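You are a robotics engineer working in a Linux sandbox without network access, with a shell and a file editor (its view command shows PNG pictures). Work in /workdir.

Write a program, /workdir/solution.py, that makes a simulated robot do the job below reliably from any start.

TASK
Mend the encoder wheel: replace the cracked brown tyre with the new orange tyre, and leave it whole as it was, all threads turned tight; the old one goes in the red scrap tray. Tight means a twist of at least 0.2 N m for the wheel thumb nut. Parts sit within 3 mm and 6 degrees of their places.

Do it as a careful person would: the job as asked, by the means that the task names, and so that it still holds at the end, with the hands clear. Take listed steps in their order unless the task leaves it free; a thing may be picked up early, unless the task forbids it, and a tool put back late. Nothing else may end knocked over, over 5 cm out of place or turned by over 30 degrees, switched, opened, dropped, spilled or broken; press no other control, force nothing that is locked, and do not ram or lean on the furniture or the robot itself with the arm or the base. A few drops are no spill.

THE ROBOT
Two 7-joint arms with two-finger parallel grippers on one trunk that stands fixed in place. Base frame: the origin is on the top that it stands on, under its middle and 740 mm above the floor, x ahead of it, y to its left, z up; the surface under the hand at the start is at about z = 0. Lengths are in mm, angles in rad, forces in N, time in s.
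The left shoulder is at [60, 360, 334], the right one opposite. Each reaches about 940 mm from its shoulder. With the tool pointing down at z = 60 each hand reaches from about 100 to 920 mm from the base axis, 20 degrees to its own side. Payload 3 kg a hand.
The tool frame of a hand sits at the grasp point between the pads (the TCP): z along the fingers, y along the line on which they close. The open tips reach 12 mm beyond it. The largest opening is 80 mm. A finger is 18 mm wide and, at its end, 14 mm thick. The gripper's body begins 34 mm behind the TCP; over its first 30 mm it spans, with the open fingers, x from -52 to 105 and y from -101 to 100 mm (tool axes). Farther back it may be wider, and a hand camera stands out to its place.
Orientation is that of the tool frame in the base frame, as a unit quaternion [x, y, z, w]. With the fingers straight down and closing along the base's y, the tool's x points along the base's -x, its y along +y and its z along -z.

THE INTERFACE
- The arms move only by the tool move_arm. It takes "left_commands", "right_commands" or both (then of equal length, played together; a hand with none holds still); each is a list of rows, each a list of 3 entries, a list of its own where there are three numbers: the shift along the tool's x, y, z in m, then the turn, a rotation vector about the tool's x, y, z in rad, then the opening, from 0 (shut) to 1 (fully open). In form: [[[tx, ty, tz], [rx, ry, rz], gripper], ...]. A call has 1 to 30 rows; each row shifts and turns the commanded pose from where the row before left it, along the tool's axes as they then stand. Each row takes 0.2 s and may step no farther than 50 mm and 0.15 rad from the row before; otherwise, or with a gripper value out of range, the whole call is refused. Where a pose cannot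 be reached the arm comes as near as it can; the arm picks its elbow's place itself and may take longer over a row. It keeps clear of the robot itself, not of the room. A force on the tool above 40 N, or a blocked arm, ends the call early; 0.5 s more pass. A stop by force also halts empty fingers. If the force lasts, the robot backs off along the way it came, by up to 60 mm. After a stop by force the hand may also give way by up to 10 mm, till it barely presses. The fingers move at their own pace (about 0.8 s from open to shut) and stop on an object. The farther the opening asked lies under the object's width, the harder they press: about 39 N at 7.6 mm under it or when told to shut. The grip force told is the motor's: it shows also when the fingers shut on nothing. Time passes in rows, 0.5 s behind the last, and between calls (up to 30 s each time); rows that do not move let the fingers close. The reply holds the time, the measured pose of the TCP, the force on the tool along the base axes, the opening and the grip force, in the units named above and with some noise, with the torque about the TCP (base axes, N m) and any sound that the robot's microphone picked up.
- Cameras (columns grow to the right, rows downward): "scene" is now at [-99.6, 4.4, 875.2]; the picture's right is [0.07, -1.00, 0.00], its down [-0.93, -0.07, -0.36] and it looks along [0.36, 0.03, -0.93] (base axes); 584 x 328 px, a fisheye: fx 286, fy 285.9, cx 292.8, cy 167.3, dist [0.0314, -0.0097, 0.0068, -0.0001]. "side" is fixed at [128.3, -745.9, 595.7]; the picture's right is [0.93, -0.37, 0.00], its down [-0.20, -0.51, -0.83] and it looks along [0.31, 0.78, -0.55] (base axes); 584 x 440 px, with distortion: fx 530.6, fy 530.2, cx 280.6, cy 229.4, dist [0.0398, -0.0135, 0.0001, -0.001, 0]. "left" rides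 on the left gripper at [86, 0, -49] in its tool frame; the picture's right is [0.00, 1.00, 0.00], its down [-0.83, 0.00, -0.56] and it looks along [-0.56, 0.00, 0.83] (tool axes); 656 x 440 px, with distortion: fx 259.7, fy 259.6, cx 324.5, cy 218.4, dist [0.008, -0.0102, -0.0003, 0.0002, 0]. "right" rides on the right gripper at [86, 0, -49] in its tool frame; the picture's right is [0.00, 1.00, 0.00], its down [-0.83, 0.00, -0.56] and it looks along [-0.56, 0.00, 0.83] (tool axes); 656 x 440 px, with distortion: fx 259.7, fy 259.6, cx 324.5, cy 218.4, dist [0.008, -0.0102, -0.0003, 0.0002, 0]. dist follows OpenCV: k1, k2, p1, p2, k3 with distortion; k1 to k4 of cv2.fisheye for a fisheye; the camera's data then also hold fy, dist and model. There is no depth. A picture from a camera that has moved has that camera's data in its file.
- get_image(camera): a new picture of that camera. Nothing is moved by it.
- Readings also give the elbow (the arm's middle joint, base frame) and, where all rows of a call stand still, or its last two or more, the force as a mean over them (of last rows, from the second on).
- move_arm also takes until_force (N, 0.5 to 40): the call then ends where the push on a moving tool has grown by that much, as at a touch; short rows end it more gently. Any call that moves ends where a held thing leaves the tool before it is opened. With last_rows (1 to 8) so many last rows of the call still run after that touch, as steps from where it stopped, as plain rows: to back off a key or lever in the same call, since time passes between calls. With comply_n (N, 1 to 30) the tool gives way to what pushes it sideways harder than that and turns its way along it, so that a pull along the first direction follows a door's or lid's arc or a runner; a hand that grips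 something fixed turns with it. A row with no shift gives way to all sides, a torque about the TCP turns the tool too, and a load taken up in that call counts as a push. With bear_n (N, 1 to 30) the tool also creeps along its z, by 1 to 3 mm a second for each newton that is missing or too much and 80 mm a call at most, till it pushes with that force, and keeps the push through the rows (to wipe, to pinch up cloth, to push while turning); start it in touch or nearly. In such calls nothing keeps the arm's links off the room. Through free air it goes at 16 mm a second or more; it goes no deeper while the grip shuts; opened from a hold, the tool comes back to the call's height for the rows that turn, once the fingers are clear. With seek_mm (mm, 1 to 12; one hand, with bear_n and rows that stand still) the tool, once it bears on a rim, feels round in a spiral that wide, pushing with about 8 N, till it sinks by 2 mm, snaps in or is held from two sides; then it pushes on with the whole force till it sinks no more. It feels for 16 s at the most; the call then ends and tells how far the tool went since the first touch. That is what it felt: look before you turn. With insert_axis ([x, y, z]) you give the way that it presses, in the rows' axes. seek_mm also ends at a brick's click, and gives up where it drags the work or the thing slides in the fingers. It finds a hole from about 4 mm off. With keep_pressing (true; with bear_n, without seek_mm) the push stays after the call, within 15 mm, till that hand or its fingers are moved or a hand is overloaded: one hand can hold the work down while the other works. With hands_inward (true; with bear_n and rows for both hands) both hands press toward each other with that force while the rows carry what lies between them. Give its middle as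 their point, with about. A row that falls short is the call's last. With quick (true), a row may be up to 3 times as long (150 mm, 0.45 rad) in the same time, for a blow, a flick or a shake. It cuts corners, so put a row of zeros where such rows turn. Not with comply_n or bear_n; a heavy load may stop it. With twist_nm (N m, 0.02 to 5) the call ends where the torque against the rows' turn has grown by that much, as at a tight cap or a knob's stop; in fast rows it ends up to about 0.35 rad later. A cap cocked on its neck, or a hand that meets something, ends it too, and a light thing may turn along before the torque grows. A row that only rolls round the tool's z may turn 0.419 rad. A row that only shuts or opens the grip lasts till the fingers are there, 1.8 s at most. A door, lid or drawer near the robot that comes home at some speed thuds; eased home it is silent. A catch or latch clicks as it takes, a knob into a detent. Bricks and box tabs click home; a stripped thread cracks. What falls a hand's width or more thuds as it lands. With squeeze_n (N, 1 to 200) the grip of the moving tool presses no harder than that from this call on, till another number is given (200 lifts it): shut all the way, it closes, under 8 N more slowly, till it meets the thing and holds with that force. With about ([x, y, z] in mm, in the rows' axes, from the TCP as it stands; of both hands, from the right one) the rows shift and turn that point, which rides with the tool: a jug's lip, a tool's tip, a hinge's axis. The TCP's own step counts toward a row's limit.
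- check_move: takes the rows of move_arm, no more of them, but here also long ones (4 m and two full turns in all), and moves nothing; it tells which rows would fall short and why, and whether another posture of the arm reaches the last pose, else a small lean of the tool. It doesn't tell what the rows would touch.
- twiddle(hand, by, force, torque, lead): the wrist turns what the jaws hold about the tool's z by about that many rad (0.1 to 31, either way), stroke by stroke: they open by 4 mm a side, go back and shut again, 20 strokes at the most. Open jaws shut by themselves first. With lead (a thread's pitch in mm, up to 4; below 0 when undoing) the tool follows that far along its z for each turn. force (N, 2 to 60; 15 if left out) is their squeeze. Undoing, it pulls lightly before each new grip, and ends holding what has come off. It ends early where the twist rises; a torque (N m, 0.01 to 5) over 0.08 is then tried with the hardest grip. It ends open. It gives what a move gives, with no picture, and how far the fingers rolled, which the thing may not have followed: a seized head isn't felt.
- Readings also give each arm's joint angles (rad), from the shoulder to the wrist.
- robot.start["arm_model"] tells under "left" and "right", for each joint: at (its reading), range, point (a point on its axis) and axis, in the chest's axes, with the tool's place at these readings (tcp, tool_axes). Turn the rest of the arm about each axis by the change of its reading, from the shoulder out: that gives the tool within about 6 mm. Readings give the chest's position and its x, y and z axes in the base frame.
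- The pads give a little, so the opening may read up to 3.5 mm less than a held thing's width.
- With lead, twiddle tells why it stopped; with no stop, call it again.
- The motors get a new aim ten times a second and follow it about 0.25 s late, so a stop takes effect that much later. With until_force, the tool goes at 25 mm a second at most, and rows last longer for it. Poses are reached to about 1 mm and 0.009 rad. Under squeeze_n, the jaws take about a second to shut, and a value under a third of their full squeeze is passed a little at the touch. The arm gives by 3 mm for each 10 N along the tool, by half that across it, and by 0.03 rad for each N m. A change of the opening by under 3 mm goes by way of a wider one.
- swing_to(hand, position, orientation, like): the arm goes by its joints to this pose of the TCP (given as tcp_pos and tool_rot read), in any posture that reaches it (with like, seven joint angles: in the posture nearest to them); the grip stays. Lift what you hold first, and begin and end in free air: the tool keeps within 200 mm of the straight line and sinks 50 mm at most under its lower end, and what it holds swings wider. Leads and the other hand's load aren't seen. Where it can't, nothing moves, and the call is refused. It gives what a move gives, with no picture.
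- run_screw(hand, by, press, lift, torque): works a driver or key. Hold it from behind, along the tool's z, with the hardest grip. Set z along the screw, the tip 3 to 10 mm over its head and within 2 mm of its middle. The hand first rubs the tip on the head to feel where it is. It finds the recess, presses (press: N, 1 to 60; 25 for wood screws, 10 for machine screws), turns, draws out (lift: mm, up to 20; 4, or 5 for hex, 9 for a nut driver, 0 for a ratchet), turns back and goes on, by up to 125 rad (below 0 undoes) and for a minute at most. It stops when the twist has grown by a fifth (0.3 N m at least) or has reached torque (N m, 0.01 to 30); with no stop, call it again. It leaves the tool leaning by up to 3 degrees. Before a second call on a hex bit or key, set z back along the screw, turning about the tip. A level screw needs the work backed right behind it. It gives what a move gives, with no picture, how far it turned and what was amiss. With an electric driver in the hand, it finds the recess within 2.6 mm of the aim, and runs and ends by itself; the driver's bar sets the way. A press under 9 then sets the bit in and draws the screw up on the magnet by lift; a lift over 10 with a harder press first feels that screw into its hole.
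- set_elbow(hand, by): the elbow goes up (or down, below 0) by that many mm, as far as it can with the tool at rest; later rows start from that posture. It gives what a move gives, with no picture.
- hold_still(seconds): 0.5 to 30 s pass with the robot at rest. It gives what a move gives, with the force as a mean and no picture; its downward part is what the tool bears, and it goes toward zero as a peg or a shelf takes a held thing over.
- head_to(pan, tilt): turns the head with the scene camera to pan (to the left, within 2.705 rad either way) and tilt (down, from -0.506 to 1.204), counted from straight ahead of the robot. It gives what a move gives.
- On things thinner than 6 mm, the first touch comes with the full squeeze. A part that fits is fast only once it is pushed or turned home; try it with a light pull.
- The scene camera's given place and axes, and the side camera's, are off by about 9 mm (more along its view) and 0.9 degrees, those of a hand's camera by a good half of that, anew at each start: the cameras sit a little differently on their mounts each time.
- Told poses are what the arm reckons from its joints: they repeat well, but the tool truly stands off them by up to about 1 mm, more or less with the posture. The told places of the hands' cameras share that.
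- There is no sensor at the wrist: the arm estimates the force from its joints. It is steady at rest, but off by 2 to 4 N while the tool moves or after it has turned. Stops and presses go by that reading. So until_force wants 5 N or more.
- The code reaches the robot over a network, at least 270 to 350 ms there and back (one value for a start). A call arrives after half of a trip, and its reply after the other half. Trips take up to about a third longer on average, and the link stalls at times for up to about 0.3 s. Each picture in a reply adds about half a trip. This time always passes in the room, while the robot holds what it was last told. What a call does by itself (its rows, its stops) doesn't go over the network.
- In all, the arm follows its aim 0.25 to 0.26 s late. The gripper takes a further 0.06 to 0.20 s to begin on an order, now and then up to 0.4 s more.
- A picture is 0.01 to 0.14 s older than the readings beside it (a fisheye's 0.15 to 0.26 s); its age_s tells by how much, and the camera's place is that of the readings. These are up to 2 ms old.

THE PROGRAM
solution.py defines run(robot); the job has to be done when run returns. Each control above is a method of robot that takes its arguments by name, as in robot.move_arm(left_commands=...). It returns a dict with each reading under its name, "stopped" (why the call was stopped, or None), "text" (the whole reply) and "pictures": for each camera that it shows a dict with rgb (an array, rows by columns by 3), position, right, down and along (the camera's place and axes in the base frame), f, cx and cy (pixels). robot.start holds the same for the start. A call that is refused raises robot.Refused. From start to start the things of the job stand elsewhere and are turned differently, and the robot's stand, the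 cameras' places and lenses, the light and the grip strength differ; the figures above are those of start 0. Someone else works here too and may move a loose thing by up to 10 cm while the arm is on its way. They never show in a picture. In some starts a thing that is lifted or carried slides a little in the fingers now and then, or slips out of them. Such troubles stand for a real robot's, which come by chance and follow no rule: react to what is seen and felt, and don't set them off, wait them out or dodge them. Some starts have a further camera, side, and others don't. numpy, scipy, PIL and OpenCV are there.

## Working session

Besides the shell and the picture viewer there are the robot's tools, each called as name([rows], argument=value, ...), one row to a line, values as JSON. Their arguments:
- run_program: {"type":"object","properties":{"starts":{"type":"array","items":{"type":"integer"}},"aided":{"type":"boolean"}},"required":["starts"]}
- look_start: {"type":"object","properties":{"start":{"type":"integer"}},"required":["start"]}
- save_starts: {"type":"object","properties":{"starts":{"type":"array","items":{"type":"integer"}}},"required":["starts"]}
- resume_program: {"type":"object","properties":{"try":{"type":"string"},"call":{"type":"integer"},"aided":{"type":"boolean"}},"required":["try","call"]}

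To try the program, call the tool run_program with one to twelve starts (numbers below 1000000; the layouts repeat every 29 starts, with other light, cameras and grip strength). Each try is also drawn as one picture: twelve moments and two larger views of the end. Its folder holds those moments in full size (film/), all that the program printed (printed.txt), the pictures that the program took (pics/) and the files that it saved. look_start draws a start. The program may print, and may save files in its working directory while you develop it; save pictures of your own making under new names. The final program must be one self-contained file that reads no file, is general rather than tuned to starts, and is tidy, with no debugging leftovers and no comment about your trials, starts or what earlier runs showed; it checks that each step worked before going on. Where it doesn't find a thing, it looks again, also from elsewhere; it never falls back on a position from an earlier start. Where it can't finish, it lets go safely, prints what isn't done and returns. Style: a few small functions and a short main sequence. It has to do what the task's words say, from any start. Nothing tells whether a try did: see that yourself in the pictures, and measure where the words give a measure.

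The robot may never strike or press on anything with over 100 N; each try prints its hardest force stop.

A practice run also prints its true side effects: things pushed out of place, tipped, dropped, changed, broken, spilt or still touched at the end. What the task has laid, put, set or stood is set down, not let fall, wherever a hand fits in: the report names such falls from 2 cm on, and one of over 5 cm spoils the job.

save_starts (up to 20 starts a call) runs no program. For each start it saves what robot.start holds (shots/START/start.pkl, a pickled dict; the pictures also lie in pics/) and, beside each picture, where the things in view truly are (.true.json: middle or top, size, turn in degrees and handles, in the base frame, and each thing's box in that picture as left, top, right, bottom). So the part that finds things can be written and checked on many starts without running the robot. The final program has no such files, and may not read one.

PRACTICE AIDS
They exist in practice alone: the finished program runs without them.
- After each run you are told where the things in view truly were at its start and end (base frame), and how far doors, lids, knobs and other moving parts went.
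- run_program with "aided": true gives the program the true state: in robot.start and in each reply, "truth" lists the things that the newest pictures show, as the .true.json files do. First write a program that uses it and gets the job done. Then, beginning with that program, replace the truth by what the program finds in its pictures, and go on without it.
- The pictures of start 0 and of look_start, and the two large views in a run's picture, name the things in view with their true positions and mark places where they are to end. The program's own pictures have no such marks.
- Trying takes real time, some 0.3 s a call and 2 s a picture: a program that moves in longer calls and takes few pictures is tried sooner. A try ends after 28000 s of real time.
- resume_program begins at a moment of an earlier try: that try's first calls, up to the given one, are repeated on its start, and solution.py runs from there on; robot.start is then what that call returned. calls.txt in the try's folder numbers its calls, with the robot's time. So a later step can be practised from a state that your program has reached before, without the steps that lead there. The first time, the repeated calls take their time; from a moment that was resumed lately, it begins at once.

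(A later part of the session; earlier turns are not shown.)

```bash
cd /workdir && sed -e 's/stops so far: \([0-9]*\), the hardest at/S\1/' -e "s/{'by': //; s/'force': //; s/'torque': //; s/'lead': //" runs/014_start0/log.txt | grep -v " pic \|>>>" | awk '$1>=68 && $1<=82' | cut -c1-330;  echo; sed -e 's/stops so far: \([0-9]*\), the hardest at/S\1/' -e "s/{'by': //; s/'force': //; s/'torque': //; s/'lead': //" runs/014_start0/log.txt | grep "twiddle\|twist_nm\|FIT straddle" | awk '$1>=200 || $1==47' | cut -c1-330 | head -40
```

```text
68 426 FIT lie_near<pick_up thumb nut [270.57 -50.28 113.02] [-2.  1.] up q 0.59 TRUE [270.0, -50.0, 113.0] 0 89.0 err [ 0.6 -0.3  0. ]
69 428 move_arm r 6 {'until_force': 7} [270.9, -50.4, 137.1] yaw 0.00 [0. 0.] w 45.9 g 0.1 F [-0.4, -1.3, 0.3] Tz 0.25 j7 0.862 S2 40 N
70 428 FIT lie_near<pick_up thumb nut [271.55 -50.67 112.57] [-2.  0.] up q 0.57 TRUE [270.0, -50.0, 113.0] 0 89.0 err [ 1.5 -0.7 -0.4]
71 431 move_arm r 5 {'until_force': 7} [271.4, -50.0, 119.2] yaw 0.00 [0. 0.] w 45.9 g 0.0 F [-0.4, -0.2, 0.1] Tz -0.11 j7 0.922 S2 40 N
72 506 twiddle r 0 -31, 60, 1.0, -1.25} [270.1, -49.4, 122.9] yaw -2.12 [-0.01 -0.01] w 40.9 g 0.1 F [1.9, -0.2, 2.8] Tz -0.39 j7 -3.224 S2 40 N fingers rolled: -16.755 strokes: 6
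73 508 move_arm r 2 {'squeeze_n': 200} [270.2, -49.4, 122.9] yaw -2.12 [-0.01 -0.01] w 42.0 g 0.0 F [1.8, -0.2, 2.7] Tz -0.38 j7 -3.222 S2 40 N
74 515 move_arm r 30  [270.5, -49.8, 125.7] yaw 0.38 [-0.  0.] w 42.0 g 0.0 F [1.0, 0.3, 0.6] Tz -0.14 j7 0.517 S2 40 N
75 516 move_arm r 3  [270.5, -49.9, 125.7] yaw 0.00 [-0.  0.] w 42.0 g 0.0 F [1.2, -0.5, 0.6] Tz -0.06 j7 0.892 S2 40 N
76 516 FIT straddle_nut<g thumb nut [270.34 -50.47 113.08] [0. 0.] up q 0.53 TRUE [270.0, -50.0, 113.0] 0 89.0 err [ 0.3 -0.5  0.1]
77 519 move_arm r 4  [270.4, -49.9, 119.8] yaw 0.01 [-0.  0.] w 42.0 g 0.0 F [1.6, 0.0, 0.3] Tz -0.07 j7 0.909 S2 40 N
78 526 twiddle r 0 -31, 60, 1.0, -1.25} [269.9, -50.1, 120.2] yaw 2.99 [0. 0.] w 26.0 g 39.0 F [2.0, -1.5, 2.2] Tz -0.61 j7 -2.056 S3 40 N stopped: the force on the tool passed its limit at 40 N (the readings are from after the stop); the commanded pose is now the measured one fingers rolled: -2.897 strokes: 2
79 528 move_arm r 2 {'squeeze_n': 200} [269.9, -50.1, 120.2] yaw 2.99 [0. 0.] w 42.0 g 0.1 F [2.1, -1.6, 2.0] Tz -0.5 j7 -2.056 S3 40 N
80 533 move_arm r 23  [269.7, -50.4, 122.8] yaw 0.00 [0. 0.] w 42.0 g 0.0 F [2.3, 0.3, 1.0] Tz -0.28 j7 0.909 S3 40 N
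81 533 FIT straddle_nut<g thumb nut [270.09 -50.31 113.38] [0. 0.] up q 0.56 TRUE [270.0, -50.0, 113.0] 0 89.0 err [ 0.1 -0.3  0.4]
82 535 move_arm r 2  [271.1, -50.1, 119.2] yaw 0.00 [-0.01 -0.  ] w 42.0 g 0.1 F [2.6, -0.6, 1.1] Tz -0.19 j7 0.902 S3 40 N

47 311 twiddle r 0 -31, 60, 1.0, -1.25} [268.9, -49.1, 120.0] yaw 2.41 [ 0.01 -0.  ] w 25.8 g 38.9 F [-0.3, -0.8, 1.6] Tz -0.52 j7 -1.459 S1 40 N stopped: the force on the tool passed its limit at 40 N (the readings are from after the stop); the commanded pose is now the measured one fingers rolled: -1.972 strokes: 2
279 992 FIT straddle_nut<g thumb nut [269.31 -50.14 114.26] [0. 0.] up q 0.58 TRUE [270.0, -50.0, 113.0] 0 -22.0 err [-0.7 -0.1  1.3]
281 1066 twiddle r 0 31, 60, 0.4, 1.25} [270.2, -50.4, 120.2] yaw -1.60 [-0.01  0.  ] w 40.6 g 0.1 F [0.2, 2.0, -1.0] Tz 0.23 j7 2.068 S4 40 N fingers rolled: 17.279 strokes: 7
284 1071 FIT straddle_nut<g thumb nut [270.03 -50.29 109.82] [0. 0.] up q 0.53 TRUE [270.0, -50.0, 110.0] 0 73.0 err [ 0.  -0.3 -0.2]
286 1078 twiddle r 0 31, 60, 0.4, 1.25} [270.0, -50.3, 115.3] yaw -0.43 [-0. -0.] w 25.5 g 39.0 F [-2.9, 0.1, 2.7] Tz 0.06 j7 1.141 S5 40 N stopped: the force on the tool passed its limit at 40 N (the readings are from after the stop); the commanded pose is now the measured one fingers rolled: 0.367 strokes: 1
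289 1081 FIT straddle_nut<g thumb nut [270.03 -50.53 109.76] [0. 0.] up q 0.54 TRUE [270.0, -50.0, 109.0] 0 50.0 err [ 0.  -0.5  0.8]
291 1127 twiddle r 0 31, 60, 0.4, 1.25} [270.0, -49.6, 115.0] yaw -1.41 [-0.    0.01] w 25.5 g 39.0 F [-3.1, 0.9, 2.4] Tz 0.16 j7 2.089 S6 53 N stopped: the force on the tool passed its limit at 53 N (the readings are from after the stop); the commanded pose is now the measured one fingers rolled: 10.14 strokes: 5
294 1132 FIT straddle_nut<g thumb nut [269.22 -50.45 107.8 ] [0. 0.] up q 0.52 TRUE [270.0, -50.0, 107.0] 0 144.0 err [-0.8 -0.4  0.8]
296 1138 twiddle r 0 31, 60, 0.4, 1.25} [269.9, -50.1, 115.1] yaw -0.47 [-0. -0.] w 25.8 g 39.4 F [-2.0, 1.7, 1.9] Tz 0.16 j7 1.279 S7 53 N stopped: the force on the tool passed its limit at 40 N (the readings are from after the stop); the commanded pose is now the measured one fingers rolled: 0.367 strokes: 1
299 1142 FIT straddle_nut<g thumb nut [269.86 -50.35 107.57] [0. 0.] up q 0.51 TRUE [270.0, -50.0, 107.0] 0 115.0 err [-0.1 -0.3  0.6]
301 1148 twiddle r 0 31, 60, 0.4, 1.25} [270.1, -50.3, 110.4] yaw -0.62 [ 0. -0.] w 25.5 g 38.9 F [-2.1, -1.0, 3.3] Tz 0.38 j7 1.513 S8 53 N stopped: the force on the tool passed its limit at 40 N (the readings are from after the stop); the commanded pose is now the measured one fingers rolled: 0.541 strokes: 1
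304 1152 FIT straddle_nut<g thumb nut [270.65 -50.28 107.08] [0. 0.] up q 0.54 TRUE [270.0, -50.0, 107.0] 0 73.0 err [ 0.7 -0.3  0.1]
307 1158 move_arm r 10 {'twist_nm': 0.4} [270.0, -50.2, 112.8] yaw -0.51 [-0.01  0.  ] w 25.5 g 38.9 F [-0.4, -3.4, 0.3] Tz 0.0 j7 1.368 S8 53 N
309 1164 twiddle r 0 31, 60, 0.4, 1.25} [269.7, -49.8, 110.1] yaw -0.60 [-0.   -0.01] w 25.5 g 38.6 F [-15.2, -15.0, 23.8] Tz 0.04 j7 1.52 S9 82 N stopped: the force on the tool passed its limit at 82 N (the readings are from after the stop); the commanded pose is now the measured one fingers rolled: 0.017 strokes: 1
312 1168 FIT straddle_nut<g thumb nut [269.49 -50.59 107.44] [0. 0.] up q 0.54 TRUE [270.0, -50.0, 107.0] 0 41.0 err [-0.5 -0.6  0.4]
315 1174 move_arm r 10 {'twist_nm': 0.4} [270.1, -50.0, 112.6] yaw -0.51 [ 0. -0.] w 25.5 g 38.9 F [2.7, -1.0, 0.0] Tz 0.27 j7 1.372 S9 82 N
317 1180 twiddle r 0 31, 60, 0.4, 1.25} [269.9, -50.0, 114.6] yaw -0.74 [ 0. -0.] w 25.5 g 39.0 F [-4.4, -4.5, 8.8] Tz 0.31 j7 1.559 S10 82 N stopped: the force on the tool passed its limit at 49 N (the readings are from after the stop); the commanded pose is now the measured one fingers rolled: 0.192 strokes: 1
320 1185 FIT straddle_nut<g thumb nut [269.7  -50.13 107.46] [0. 0.] up q 0.51 TRUE [270.0, -50.0, 107.0] 0 2.0 err [-0.3 -0.1  0.5]
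323 1191 move_arm r 10 {'twist_nm': 0.4} [269.9, -50.3, 113.1] yaw -0.50 [0. 0.] w 26.3 g 39.2 F [2.3, -2.6, 0.4] Tz -0.06 j7 1.367 S10 82 N
335 1275 twiddle r 0 -31, 60, 1.0, -1.25} [270.1, -50.0, 115.4] yaw -2.11 [-0.01 -0.  ] w 41.2 g 0.1 F [0.8, 0.6, 1.5] Tz 0.01 j7 -3.236 S10 82 N fingers rolled: -16.755 strokes: 6
339 1286 FIT straddle_nut<g thumb nut [269.69 -50.57 110.74] [0. 0.] up q 0.55 TRUE [270.0, -50.0, 110.0] 0 -145.0 err [-0.3 -0.6  0.7]
341 1357 twiddle r 0 -31, 60, 1.0, -1.25} [270.0, -49.9, 120.7] yaw -2.11 [0.   0.01] w 41.2 g 0.0 F [-0.3, 0.3, 0.3] Tz -0.02 j7 -3.238 S10 82 N fingers rolled: -16.755 strokes: 6
345 1367 FIT straddle_nut<g thumb nut [269.81 -49.82 113.66] [0. 0.] up q 0.54 TRUE [270.0, -50.0, 113.0] 0 94.0 err [-0.2  0.2  0.7]
347 1379 twiddle r 0 -31, 60, 1.0, -1.25} [270.3, -49.9, 125.8] yaw -2.10 [0.   0.01] w 26.0 g 39.2 F [-0.2, 0.5, 0.7] Tz -0.01 j7 -3.255 S10 82 N fingers rolled: -4.189 strokes: 2 stopped: it has come off its thread and is still held
367 1410 FIT straddle_nut<g thumb nut [269.43 -50.24 113.91] [0. 0.] up q 0.58 TRUE [270.0, -50.0, 113.0] 0 106.0 err [-0.6 -0.2  0.9]
369 1485 twiddle r 0 31, 60, 0.4, 1.25} [269.0, -50.6, 116.9] yaw -1.39 [-0.01 -0.  ] w 40.6 g 0.1 F [-0.8, 0.9, -2.7] Tz 0.16 j7 2.073 S10 82 N fingers rolled: 17.279 strokes: 7
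372 1490 FIT straddle_nut<g thumb nut [269.8  -50.49 109.92] [0. 0.] up q 0.53 TRUE [270.0, -50.0, 110.0] 0 -155.0 err [-0.2 -0.5 -0.1]
374 1547 twiddle r 0 31, 60, 0.4, 1.25} [270.0, -49.9, 110.1] yaw -0.68 [-0. -0.] w 25.5 g 38.5 F [-13.7, -13.7, 28.0] Tz 0.16 j7 1.597 S11 82 N stopped: the force on the tool passed its limit at 70 N (the readings are from after the stop); the commanded pose is now the measured one fingers rolled: 12.828 strokes: 6
377 1552 FIT straddle_nut<g thumb nut [269.65 -50.45 107.46] [0. 0.] up q 0.53 TRUE [270.0, -50.0, 107.0] 0 155.0 err [-0.4 -0.5  0.5]
380 1559 move_arm r 10 {'twist_nm': 0.4} [270.0, -50.2, 113.1] yaw -0.50 [-0.   -0.01] w 26.0 g 38.9 F [-0.7, -6.7, 3.1] Tz -0.02 j7 1.384 S11 82 N
382 1574 twiddle r 0 31, 60, 0.4, 1.25} [270.0, -49.3, 110.4] yaw 1.59 [ 0.   -0.01] w 25.5 g 39.0 F [3.1, -0.9, 1.1] Tz -0.11 j7 -0.646 S12 82 N stopped: the force on the tool passed its limit at 40 N (the readings are from after the stop); the commanded pose is now the measured one fingers rolled: 1.047 strokes: 1
385 1580 FIT straddle_nut<g thumb nut [269.87 -50.39 107.35] [0. 0.] up q 0.54 TRUE [270.0, -50.0, 107.0] 0 76.0 err [-0.1 -0.4  0.4]
388 1586 move_arm r 10 {'twist_nm': 0.4} [270.5, -50.3, 112.9] yaw -0.50 [ 0. -0.] w 25.5 g 39.5 F [-3.2, -8.6, 6.0] Tz 0.03 j7 1.26 S12 82 N
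390 1592 twiddle r 0 31, 60, 0.4, 1.25} [270.5, -50.5, 113.1] yaw -0.86 [0. 0.] w 25.5 g 39.2 F [-0.4, -0.2, 1.7] Tz -0.04 j7 1.552 S13 82 N stopped: the force on the tool passed its limit at 40 N (the readings are from after the stop); the commanded pose is now the measured one fingers rolled: 0.192 strokes: 1
393 1596 FIT straddle_nut<g thumb nut [269.91 -50.59 106.74] [0. 0.] up q 0.51 TRUE [270.0, -50.0, 106.0] 0 26.0 err [-0.1 -0.6  0.7]
396 1604 move_arm r 10 {'twist_nm': 0.4} [269.5, -49.8, 112.3] yaw -0.51 [ 0. -0.] w 26.0 g 38.7 F [-3.6, -5.0, 2.7] Tz 0.11 j7 1.312 S13 82 N
398 1621 twiddle r 0 31, 60, 0.4, 1.25} [270.1, -49.6, 110.1] yaw 1.79 [0. 0.] w 25.8 g 38.7 F [5.4, 5.4, -5.0] Tz 0.03 j7 -0.867 S14 82 N stopped: the force on the tool passed its limit at 69 N (the readings are from after the stop); the commanded pose is now the measured one fingers rolled: 0.733 strokes: 2
401 1626 FIT straddle_nut<g thumb nut [269.   -50.51 106.85] [0. 0.] up q 0.53 TRUE [270.0, -50.0, 106.0] 0 -56.0 err [-1.  -0.5  0.9]
404 1633 move_arm r 10 {'twist_nm': 0.4} [270.8, -50.6, 112.8] yaw -0.50 [-0.01  0.  ] w 26.0 g 38.9 F [-4.0, -13.4, 11.3] Tz 0.0 j7 1.33 S14 82 N
406 1639 twiddle r 0 31, 60, 0.4, 1.25} [270.7, -51.4, 115.3] yaw -1.07 [0. 0.] w 25.5 g 39.4 F [-0.4, 2.8, -3.5] Tz 0.11 j7 1.813 S15 82 N stopped: the force on the tool passed its limit at 42 N (the readings are from after the stop); the commanded pose is now the measured one fingers rolled: 0.541 strokes: 1
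```

```bash
cd /workdir && sed -e 's/stops so far: \([0-9]*\), the hardest at/S\1/' -e "s/{'by': //; s/'force': //; s/'torque': //; s/'lead': //" runs/014_start1/log.txt | grep "twiddle\|twist_nm\|FIT straddle" | cut -c1-260 | head -40; ls -la --time-style=full-iso runs/014_start0 runs/014_start1 solution.py | cut -c30-
```

```text
30 127 twiddle r 0 -31, 60, 1.0, -1.25} [270.1, -150.1, 114.4] yaw -1.34 [-0.    0.01] w 40.9 g 0.0 F [-4.2, 2.1, -0.4] Tz -0.06 j7 -3.644 fingers rolled: -14.347 strokes: 7
34 138 FIT straddle_nut<g thumb nut [ 269.08 -148.66  108.52] [0. 0.] up q 0.53 TRUE [270.0, -150.0, 108.0] 0 16.0 err [-0.9  1.3  0.5]
36 208 twiddle r 0 -31, 60, 1.0, -1.25} [269.5, -149.6, 117.6] yaw 2.80 [-0.01  0.  ] w 40.5 g 0.0 F [-4.4, 1.9, -1.3] Tz 0.14 j7 -1.745 fingers rolled: -15.359 strokes: 6
39 215 FIT straddle_nut<g thumb nut [ 267.87 -148.79  112.09] [0. 0.] up q 0.54 TRUE [270.0, -150.0, 111.0] 0 176.0 err [-2.1  1.2  1.1]
41 269 twiddle r 0 -31, 60, 1.0, -1.25} [270.3, -149.3, 124.7] yaw 2.79 [-0.01 -0.01] w 26.0 g 50.3 F [-5.7, 2.0, -2.4] Tz 0.2 j7 -1.747 fingers rolled: -12.217 strokes: 5 stopped: it has come off its thread and is still held
236 554 FIT straddle_nut<g thumb nut [ 267.91 -148.99  114.33] [0. 0.] up q 0.58 TRUE [270.0, -150.0, 113.0] 0 -41.0 err [-2.1  1.   1.3]
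238 626 twiddle r 0 31, 60, 0.4, 1.25} [271.5, -149.7, 117.1] yaw -0.68 [-0.01 -0.  ] w 39.6 g 0.0 F [2.3, -0.7, 0.2] Tz 0.04 j7 1.574 fingers rolled: 5.934 strokes: 8
241 629 FIT straddle_nut<g thumb nut [ 268.   -148.73  112.56] [0. 0.] up q 0.54 TRUE [270.0, -150.0, 112.0] 0 -20.0 err [-2.   1.3  0.6]
243 649 twiddle r 0 31, 60, 0.4, 1.25} [269.6, -148.5, 118.2] yaw -1.18 [-0. -0.] w 25.5 g 50.2 F [3.6, -1.7, 1.0] Tz -0.17 j7 2.091 fingers rolled: 0.733 strokes: 4 stopped: the arm has no room for the strokes
246 654 FIT straddle_nut<g thumb nut [ 268.18 -148.71  112.31] [0. 0.] up q 0.54 TRUE [270.0, -150.0, 112.0] 0 -56.0 err [-1.8  1.3  0.3]
248 674 twiddle r 0 31, 60, 0.4, 1.25} [269.7, -148.7, 118.4] yaw -1.17 [-0. -0.] w 26.2 g 50.4 F [2.2, -1.1, 0.7] Tz -0.17 j7 2.091 fingers rolled: 0.733 strokes: 4 stopped: the arm has no room for the strokes
251 678 FIT straddle_nut<g thumb nut [ 268.74 -148.63  111.89] [0. 0.] up q 0.54 TRUE [270.0, -150.0, 111.0] 0 -97.0 err [-1.3  1.4  0.9]
253 742 twiddle r 0 31, 60, 0.4, 1.25} [271.4, -148.8, 117.2] yaw -1.14 [-0.   -0.02] w 40.5 g 0.1 F [2.6, -2.2, 0.9] Tz -0.33 j7 2.091 fingers rolled: 5.952 strokes: 7
256 747 FIT straddle_nut<g thumb nut [ 268.38 -148.79  110.78] [0. 0.] up q 0.54 TRUE [270.0, -150.0, 110.0] 0 -80.0 err [-1.6  1.2  0.8]
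258 811 twiddle r 0 31, 60, 0.4, 1.25} [270.9, -148.4, 114.6] yaw -1.12 [-0.01 -0.01] w 40.5 g 0.0 F [2.6, -0.4, 0.0] Tz -0.17 j7 2.08 fingers rolled: 5.952 strokes: 7
261 815 FIT straddle_nut<g thumb nut [ 268.84 -148.76  109.32] [0. 0.] up q 0.52 TRUE [270.0, -150.0, 109.0] 0 -49.0 err [-1.2  1.2  0.3]
263 881 twiddle r 0 31, 60, 0.4, 1.25} [271.0, -149.8, 112.2] yaw -1.15 [-0.01 -0.01] w 40.5 g 0.0 F [3.6, -1.3, 1.3] Tz -0.21 j7 2.086 fingers rolled: 5.952 strokes: 7
266 886 FIT straddle_nut<g thumb nut [ 268.81 -148.61  108.44] [0. 0.] up q 0.52 TRUE [270.0, -150.0, 108.0] 0 -23.0 err [-1.2  1.4  0.4]
268 924 twiddle r 0 31, 60, 0.4, 1.25} [270.2, -149.7, 112.7] yaw -1.56 [-0.01 -0.01] w 25.7 g 50.0 F [2.2, -1.5, 0.3] Tz -0.35 j7 2.091 fingers rolled: 1.117 strokes: 6 stopped: the arm has no room for the strokes
271 929 FIT straddle_nut<g thumb nut [ 268.61 -148.81  108.1 ] [0. 0.] up q 0.51 TRUE [270.0, -150.0, 108.0] 0 -82.0 err [-1.4  1.2  0.1]
282 1013 twiddle r 0 -31, 60, 1.0, -1.25} [270.3, -149.9, 112.2] yaw -1.36 [0. 0.] w 40.5 g 0.2 F [-2.2, 0.9, -0.5] Tz 0.13 j7 -3.59 fingers rolled: -7.051 strokes: 7
286 1024 FIT straddle_nut<g thumb nut [ 268.99 -148.68  109.58] [0. 0.] up q 0.52 TRUE [270.0, -150.0, 109.0] 0 -36.0 err [-1.   1.3  0.6]
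288 1099 twiddle r 0 -31, 60, 1.0, -1.25} [270.2, -149.9, 117.8] yaw 2.45 [-0.01 -0.  ] w 40.5 g 0.1 F [-3.5, 1.1, -1.1] Tz 0.19 j7 -1.414 fingers rolled: -10.821 strokes: 7
291 1105 FIT straddle_nut<g thumb nut [ 269.2  -148.67  111.3 ] [0. 0.] up q 0.54 TRUE [270.0, -150.0, 111.0] 0 -144.0 err [-0.8  1.3  0.3]
293 1164 twiddle r 0 -31, 60, 1.0, -1.25} [270.3, -150.3, 124.1] yaw 2.46 [-0.  0.] w 25.7 g 49.9 F [-3.9, -0.4, -1.7] Tz 0.17 j7 -1.37 fingers rolled: -8.727 strokes: 6 stopped: it has come off its thread and is still held
320 1201 FIT straddle_nut<g thumb nut [ 267.87 -148.91  114.13] [0. 0.] up q 0.58 TRUE [270.0, -150.0, 113.0] 0 -138.0 err [-2.1  1.1  1.1]
322 1243 twiddle r 0 31, 60, 0.4, 1.25} [270.7, -148.3, 117.9] yaw -2.20 [-0.01 -0.  ] w 25.5 g 49.7 F [4.9, -2.7, -0.2] Tz -0.29 j7 2.089 fingers rolled: 1.344 strokes: 6 stopped: the arm has no room for the strokes
325 1249 FIT straddle_nut<g thumb nut [ 268.79 -148.48  112.96] [0. 0.] up q 0.55 TRUE [270.0, -150.0, 113.0] 0 157.0 err [-1.2  1.5 -0. ]
327 1318 twiddle r 0 31, 60, 0.4, 1.25} [270.1, -149.5, 114.9] yaw -1.75 [-0.01 -0.01] w 40.5 g 0.0 F [5.5, -3.2, 0.7] Tz -0.22 j7 1.976 fingers rolled: 17.453 strokes: 7
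330 1324 FIT straddle_nut<g thumb nut [ 268.17 -148.89  110.26] [0. 0.] up q 0.53 TRUE [270.0, -150.0, 109.0] 0 -116.0 err [-1.8  1.1  1.3]
332 1393 twiddle r 0 31, 60, 0.4, 1.25} [270.0, -149.9, 111.9] yaw -1.76 [0.01 0.01] w 40.7 g 0.0 F [4.9, -2.3, 0.5] Tz -0.28 j7 2.066 fingers rolled: 17.453 strokes: 7
335 1398 FIT straddle_nut<g thumb nut [ 268.77 -148.87  106.42] [0. 0.] up q 0.51 TRUE [270.0, -150.0, 106.0] 0 -33.0 err [-1.2  1.1  0.4]
337 1428 twiddle r 0 31, 60, 0.4, 1.25} [270.9, -149.3, 111.5] yaw 0.64 [-0. -0.] w 40.5 g 0.1 F [-1.0, 0.2, -1.8] Tz 0.16 j7 -0.093 fingers rolled: 3.403 strokes: 4 stopped: the twist at the wrist rose to the torque asked for
340 1432 FIT straddle_nut<g thumb nut [ 268.38 -148.78  105.77] [0. 0.] up q 0.51 TRUE [270.0, -150.0, 105.0] 0 143.0 err [-1.6  1.2  0.8]
343 1437 move_arm r 10 {'twist_nm': 0.4} [269.5, -149.9, 112.6] yaw -0.00 [0. 0.] w 26.0 g 50.3 F [0.7, -2.1, 0.1] Tz 0.2 j7 0.489 stopped in row 2 (right hand): the torque grew by the amount asked; the commanded pose is now the measured one
6 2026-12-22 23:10:29.270480892 +0000 solution.py



4096 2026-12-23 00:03:26.854378012 +0000 .
4096 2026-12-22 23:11:20.366246142 +0000 ..
0757 1970-01-01 00:00:00.000000000 +0000 calls.txt
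4096 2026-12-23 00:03:26.810378010 +0000 film
1981 1970-01-01 00:00:00.000000000 +0000 film.png
0022 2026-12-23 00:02:12.458374874 +0000 fits.pkl
0609 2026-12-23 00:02:12.457013882 +0000 log.txt
2288 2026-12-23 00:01:58.614820552 +0000 pics
 221 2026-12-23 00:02:12.457013882 +0000 printed.txt
3256 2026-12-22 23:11:16.478810598 +0000 solution.py



4096 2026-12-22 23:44:03.422328940 +0000 .
4096 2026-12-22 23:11:20.366246142 +0000 ..
7254 1970-01-01 00:00:00.000000000 +0000 calls.txt
4096 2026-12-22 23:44:03.394328939 +0000 film
4570 1970-01-01 00:00:00.000000000 +0000 film.png
9152 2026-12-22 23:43:19.207758630 +0000 fits.pkl
3952 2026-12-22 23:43:19.203061887 +0000 log.txt
2288 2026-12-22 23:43:07.427330184 +0000 pics
 183 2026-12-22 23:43:19.203061887 +0000 printed.txt
3256 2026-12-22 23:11:20.370749522 +0000 solution.py
```

```bash
cd /workdir && sed -n 305,312p runs/014_start0/calls.txt | cut -c1-400; ls runs/014_start0/film; sed -e 's/stops so far: \([0-9]*\), the hardest at/S\1/' runs/014_start0/log.txt | grep -v " pic \|>>>" | awk '$1>=83 && $1<=135' | cut -c1-200
```

```text
305 1153.6 s move_arm
306 1155.3 s move_arm
307 1158.2 s move_arm
308 1159.7 s move_arm
309 1163.5 s twiddle
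310 1165.8 s move_arm
311 1167.8 s move_arm
312 1168.1 s get_image
00_0s.png
01_21s.png
02_42s.png
03_133s.png
04_311s.png
05_533s.png
06_700s.png
07_865s.png
08_1127s.png
09_1485s.png
10_1752s.png
11_2141s.png
83 543 twiddle r 0 {'by': -31, 'force': 60, 'torque': 1.0, 'lead': -1.25} [271.5, -49.9, 120.9] yaw -3.05 [-0.01 -0.01] w 25.8 g 39.5 F [2.7, -1.3, 2.0] Tz -0.57 j7 -2.302 S4 40 N stopped: the force o
84 545 move_arm r 2 {'squeeze_n': 200} [271.5, -49.9, 120.9] yaw -3.05 [-0.01 -0.01] w 42.8 g 0.0 F [2.9, -1.4, 1.8] Tz -0.57 j7 -2.3 S4 40 N
85 551 move_arm r 25  [271.4, -50.4, 123.2] yaw 0.00 [0.01 0.01] w 42.8 g 0.2 F [-0.2, -1.0, 0.5] Tz -0.25 j7 0.899 S4 40 N
86 551 FIT straddle_nut<g thumb nut [270.05 -50.33 113.36] [0. 0.] up q 0.55 TRUE [270.0, -50.0, 113.0] 0 89.0 err [ 0.1 -0.3  0.4]
87 553 move_arm r 2  [271.1, -50.1, 119.4] yaw 0.00 [-0.01 -0.  ] w 42.8 g 0.0 F [1.1, -0.9, 2.0] Tz -0.06 j7 0.909 S4 40 N
88 627 twiddle r 0 {'by': -31, 'force': 60, 'torque': 1.0, 'lead': -1.25} [269.9, -49.9, 122.6] yaw -2.12 [-0. -0.] w 41.2 g 0.0 F [2.3, -1.3, 2.3] Tz -0.31 j7 -3.224 S4 40 N fingers rolled: -16.755 s
89 629 move_arm r 2 {'squeeze_n': 200} [269.9, -49.9, 122.5] yaw -2.12 [-0. -0.] w 42.0 g 0.1 F [2.4, -1.3, 2.2] Tz -0.31 j7 -3.224 S4 40 N
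90 636 move_arm r 30  [269.7, -50.3, 125.4] yaw 0.38 [ 0. -0.] w 42.0 g 0.2 F [2.3, -0.9, 1.4] Tz -0.26 j7 0.527 S4 40 N
91 638 move_arm r 3  [269.7, -50.3, 125.9] yaw 0.01 [ 0. -0.] w 42.0 g 0.1 F [-0.3, -0.8, 1.8] Tz -0.26 j7 0.895 S4 40 N
92 638 FIT straddle_nut<g thumb nut [269.98 -50.37 113.47] [0. 0.] up q 0.54 TRUE [270.0, -50.0, 113.0] 0 89.0 err [-0.  -0.4  0.5]
93 640 move_arm r 4  [270.8, -49.8, 119.6] yaw 0.00 [0.   0.01] w 42.0 g 0.1 F [0.1, -1.1, 1.2] Tz -0.19 j7 0.913 S4 40 N
94 665 twiddle r 0 {'by': -31, 'force': 60, 'torque': 1.0, 'lead': -1.25} [270.7, -49.9, 128.3] yaw -2.09 [-0.01  0.  ] w 26.0 g 38.7 F [1.7, -0.9, 2.4] Tz -0.45 j7 -3.278 S4 40 N fingers rolled: -7.3
95 666 move_arm r 2 {'squeeze_n': 200} [270.6, -49.9, 128.2] yaw -2.09 [-0.01  0.  ] w 26.0 g 38.6 F [1.5, -0.8, 2.7] Tz -0.41 j7 -3.278 S4 40 N
96 668 move_arm r 6  [270.3, -50.4, 147.9] yaw -2.09 [-0.01  0.  ] w 26.0 g 38.7 F [2.4, -1.6, 1.5] Tz -0.5 j7 -3.302 S4 40 N
97 675 move_arm r 30  [270.6, -50.8, 151.0] yaw 0.39 [0. 0.] w 26.0 g 39.1 F [1.2, -0.6, 0.2] Tz -0.25 j7 0.349 S4 40 N
98 677 move_arm r 3  [270.4, -50.2, 151.2] yaw 0.01 [-0.  0.] w 26.0 g 38.9 F [0.8, -0.8, -0.8] Tz -0.07 j7 0.702 S4 40 N
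100 677 FIT lie_in_hand<set_down thumb nut [270.59 -50.29 142.52] [-0. -0.] up q 0.68 TRUE [270.0, -50.0, 142.0] 0 -61.0 err [ 0.6 -0.3  0.5]
100 677 POSE set_down right [292.45 103.84  16.18] yaw 0.70 [ 0.  0. -1.] clear 23 strain 0 cpu 0.0
101 680 move_arm r 6  [293.1, 103.8, 151.7] yaw 0.70 [0.   0.01] w 26.0 g 38.4 F [1.5, -1.6, -0.2] Tz -0.38 j7 0.716 S4 40 N
102 682 move_arm r 4  [292.3, 103.3, 56.1] yaw 0.69 [-0.  0.] w 26.0 g 39.2 F [1.8, -0.9, 1.9] Tz -0.31 j7 0.902 S4 40 N
103 682 FIT lie_in_hand<set_down thumb nut [293.03 103.23  47.15] [-1. -1.] up q 0.59 TRUE [292.0, 103.0, 47.0] 0 -22.0 err [1.  0.2 0.2]
104 685 move_arm r 7 {'until_force': 7} [292.4, 103.8, 25.1] yaw 0.70 [-0.   -0.01] w 26.0 g 39.2 F [-0.4, 0.6, -0.8] Tz 0.05 j7 0.939 S4 40 N
105 688 move_arm r 10 {'until_force': 7} [292.2, 104.1, 16.9] yaw 0.70 [-0. -0.] w 26.0 g 38.9 F [0.0, -0.6, -0.4] Tz 0.04 j7 0.967 S4 40 N stopped in row 10 (right hand): the force on the tool change
106 689 move_arm r 1  [292.2, 103.9, 17.9] yaw 0.69 [-0. -0.] w 26.0 g 38.6 F [0.4, -0.7, -1.8] Tz 0.06 j7 0.974 S4 40 N
107 690 move_arm r 2 {'squeeze_n': 200} [292.1, 103.9, 17.8] yaw 0.70 [-0. -0.] w 42.0 g 0.1 F [0.3, -1.0, -1.3] Tz 0.0 j7 0.972 S4 40 N
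108 692 move_arm r 4  [292.3, 103.3, 52.2] yaw 0.70 [-0. -0.] w 42.0 g 0.1 F [-0.4, 0.7, -0.5] Tz -0.13 j7 0.915 S4 40 N
109 692 FIT lie_near<set_down thumb nut [292.25 103.51   8.57] [-2. -1.] up q 0.70 TRUE [292.0, 104.0, 8.0] 0 -22.0 err [ 0.3 -0.5  0.6]
109 692 POSE vantage right [270.68 -50.12 150.  ] yaw -0.00 [ 0.  0. -1.] clear 101 strain 0 cpu 0.1
110 695 move_arm r 4  [292.1, 102.8, 150.1] yaw 0.69 [0. 0.] w 42.0 g 0.0 F [0.2, 0.4, -1.1] Tz -0.12 j7 0.712 S4 40 N
111 697 move_arm r 6  [271.8, -50.1, 150.3] yaw -0.00 [0.   0.01] w 42.0 g 0.0 F [0.0, 0.1, -0.7] Tz -0.05 j7 0.688 S4 40 N
112 697 FIT lie_near<glance side plate [270.54 -50.34  91.65] [-1.  1.] up q 0.49 TRUE [270.0, -50.0, 91.0] 0 -90.0 err [ 0.5 -0.3  0.6]
113 699 move_arm r 2 {'squeeze_n': 200} [271.6, -49.5, 149.9] yaw 0.00 [-0.  0.] w 50.1 g 0.1 F [-0.2, -0.2, -0.6] Tz 0.01 j7 0.691 S4 40 N
114 700 move_arm r 1  [269.6, -50.1, 142.2] yaw 0.00 [-0.  0.] w 50.1 g 0.0 F [-0.6, 0.1, 0.3] Tz 0.1 j7 0.712 S4 40 N
115 700 FIT lie_near<pick_up side plate [270.6  -50.21  91.35] [-1.  1.] up q 0.47 TRUE [270.0, -50.0, 91.0] 0 -90.0 err [ 0.6 -0.2  0.4]
116 703 move_arm r 6 {'until_force': 7} [271.4, -50.4, 119.4] yaw 0.00 [0. 0.] w 50.1 g 0.1 F [0.0, -0.3, -1.7] Tz 0.05 j7 0.836 S4 40 N
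117 703 FIT lie_near<pick_up side plate [270.87 -50.37  91.53] [ 1. -0.] up q 0.43 TRUE [270.0, -50.0, 91.0] 0 -90.0 err [ 0.9 -0.4  0.5]
118 706 move_arm r 5 {'until_force': 7} [270.5, -49.9, 101.7] yaw 0.01 [0. 0.] w 50.1 g 0.0 F [-1.0, 0.0, -0.1] Tz -0.13 j7 1.052 S4 40 N
119 708 move_arm r 2 {'squeeze_n': 200} [270.4, -50.1, 101.6] yaw 0.01 [0. 0.] w 29.1 g 38.5 F [-1.1, 0.0, 0.6] Tz -0.12 j7 1.052 S4 40 N
120 710 move_arm r 6  [270.5, -49.3, 121.1] yaw 0.01 [0. 0.] w 29.1 g 39.4 F [-0.2, 1.6, -0.8] Tz -0.1 j7 0.817 S4 40 N
121 711 move_arm r 3  [271.0, -50.1, 149.3] yaw 0.01 [ 0.   -0.01] w 29.1 g 39.3 F [1.0, 0.9, -0.8] Tz -0.05 j7 0.679 S4 40 N
123 711 FIT lie_in_hand<set_down side plate [272.72 -49.96 138.4 ] [-1.  0.] up q 0.49 TRUE [270.0, -50.0, 139.0] 0 -90.0 err [ 2.7  0.  -0.6]
123 711 POSE set_down right [228.3   86.21  17.9 ] yaw 1.22 [ 0.  0. -1.] clear 18 strain 0 cpu 0.0
124 716 move_arm r 10  [228.5, 86.9, 150.7] yaw 1.22 [-0.01  0.01] w 28.8 g 39.4 F [1.9, 0.3, 2.2] Tz -0.29 j7 0.232 S4 40 N
125 718 move_arm r 4  [229.2, 86.0, 58.2] yaw 1.22 [ 0.01 -0.  ] w 28.6 g 39.0 F [1.8, -0.8, 0.3] Tz -0.17 j7 0.531 S4 40 N
126 718 FIT lie_in_hand<set_down side plate [230.97  87.77  46.83] [-1. -1.] up q 0.55 TRUE [229.0, 86.0, 48.0] 0 -29.0 err [ 2.   1.8 -1.2]
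127 721 move_arm r 7 {'until_force': 7} [226.5, 85.9, 26.6] yaw 1.22 [-0. -0.] w 28.6 g 39.0 F [-1.9, 0.8, -0.8] Tz 0.13 j7 0.593 S4 40 N
128 724 move_arm r 10 {'until_force': 7} [226.7, 86.5, 17.9] yaw 1.22 [ 0. -0.] w 28.6 g 39.1 F [-0.1, 0.2, 1.2] Tz 0.01 j7 0.623 S4 40 N stopped in row 10 (right hand): the force on the tool changed 
129 725 move_arm r 1  [226.8, 86.5, 18.9] yaw 1.22 [ 0.01 -0.  ] w 28.6 g 39.1 F [-0.2, 0.9, -0.3] Tz -0.08 j7 0.621 S4 40 N
130 726 move_arm r 2 {'squeeze_n': 200} [226.8, 86.5, 18.8] yaw 1.22 [ 0.01 -0.  ] w 44.5 g 0.1 F [-0.4, 1.0, -0.1] Tz -0.15 j7 0.621 S4 40 N
131 728 move_arm r 4  [227.0, 85.3, 53.1] yaw 1.22 [ 0.01 -0.  ] w 44.5 g 0.0 F [1.2, 0.9, 1.3] Tz -0.22 j7 0.541 S4 40 N
132 728 FIT lie_near<set_down side plate [227.33  86.23   7.27] [-1. -1.] up q 0.56 TRUE [227.0, 86.0, 7.0] 0 -29.0 err [0.3 0.2 0.3]
132 728 POSE vantage right [270.68 -50.12 150.  ] yaw -0.00 [ 0.  0. -1.] clear 101 strain 0 cpu 0.1
133 731 move_arm r 4  [226.7, 85.4, 150.2] yaw 1.22 [ 0.01 -0.  ] w 44.5 g 0.1 F [1.5, -0.7, -0.8] Tz -0.37 j7 0.241 S4 40 N
134 734 move_arm r 10  [270.8, -49.4, 149.5] yaw -0.00 [-0.  0.] w 44.5 g 0.1 F [0.8, 0.8, 0.7] Tz -0.08 j7 0.67 S4 40 N
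135 734 FIT lie_near<glance old tyre [270.49 -50.18  75.67] [-1.  2.] up q 0.50 TRUE [270.0, -50.0, 76.0] 0 -90.0 err [ 0.5 -0.2 -0.3]
```

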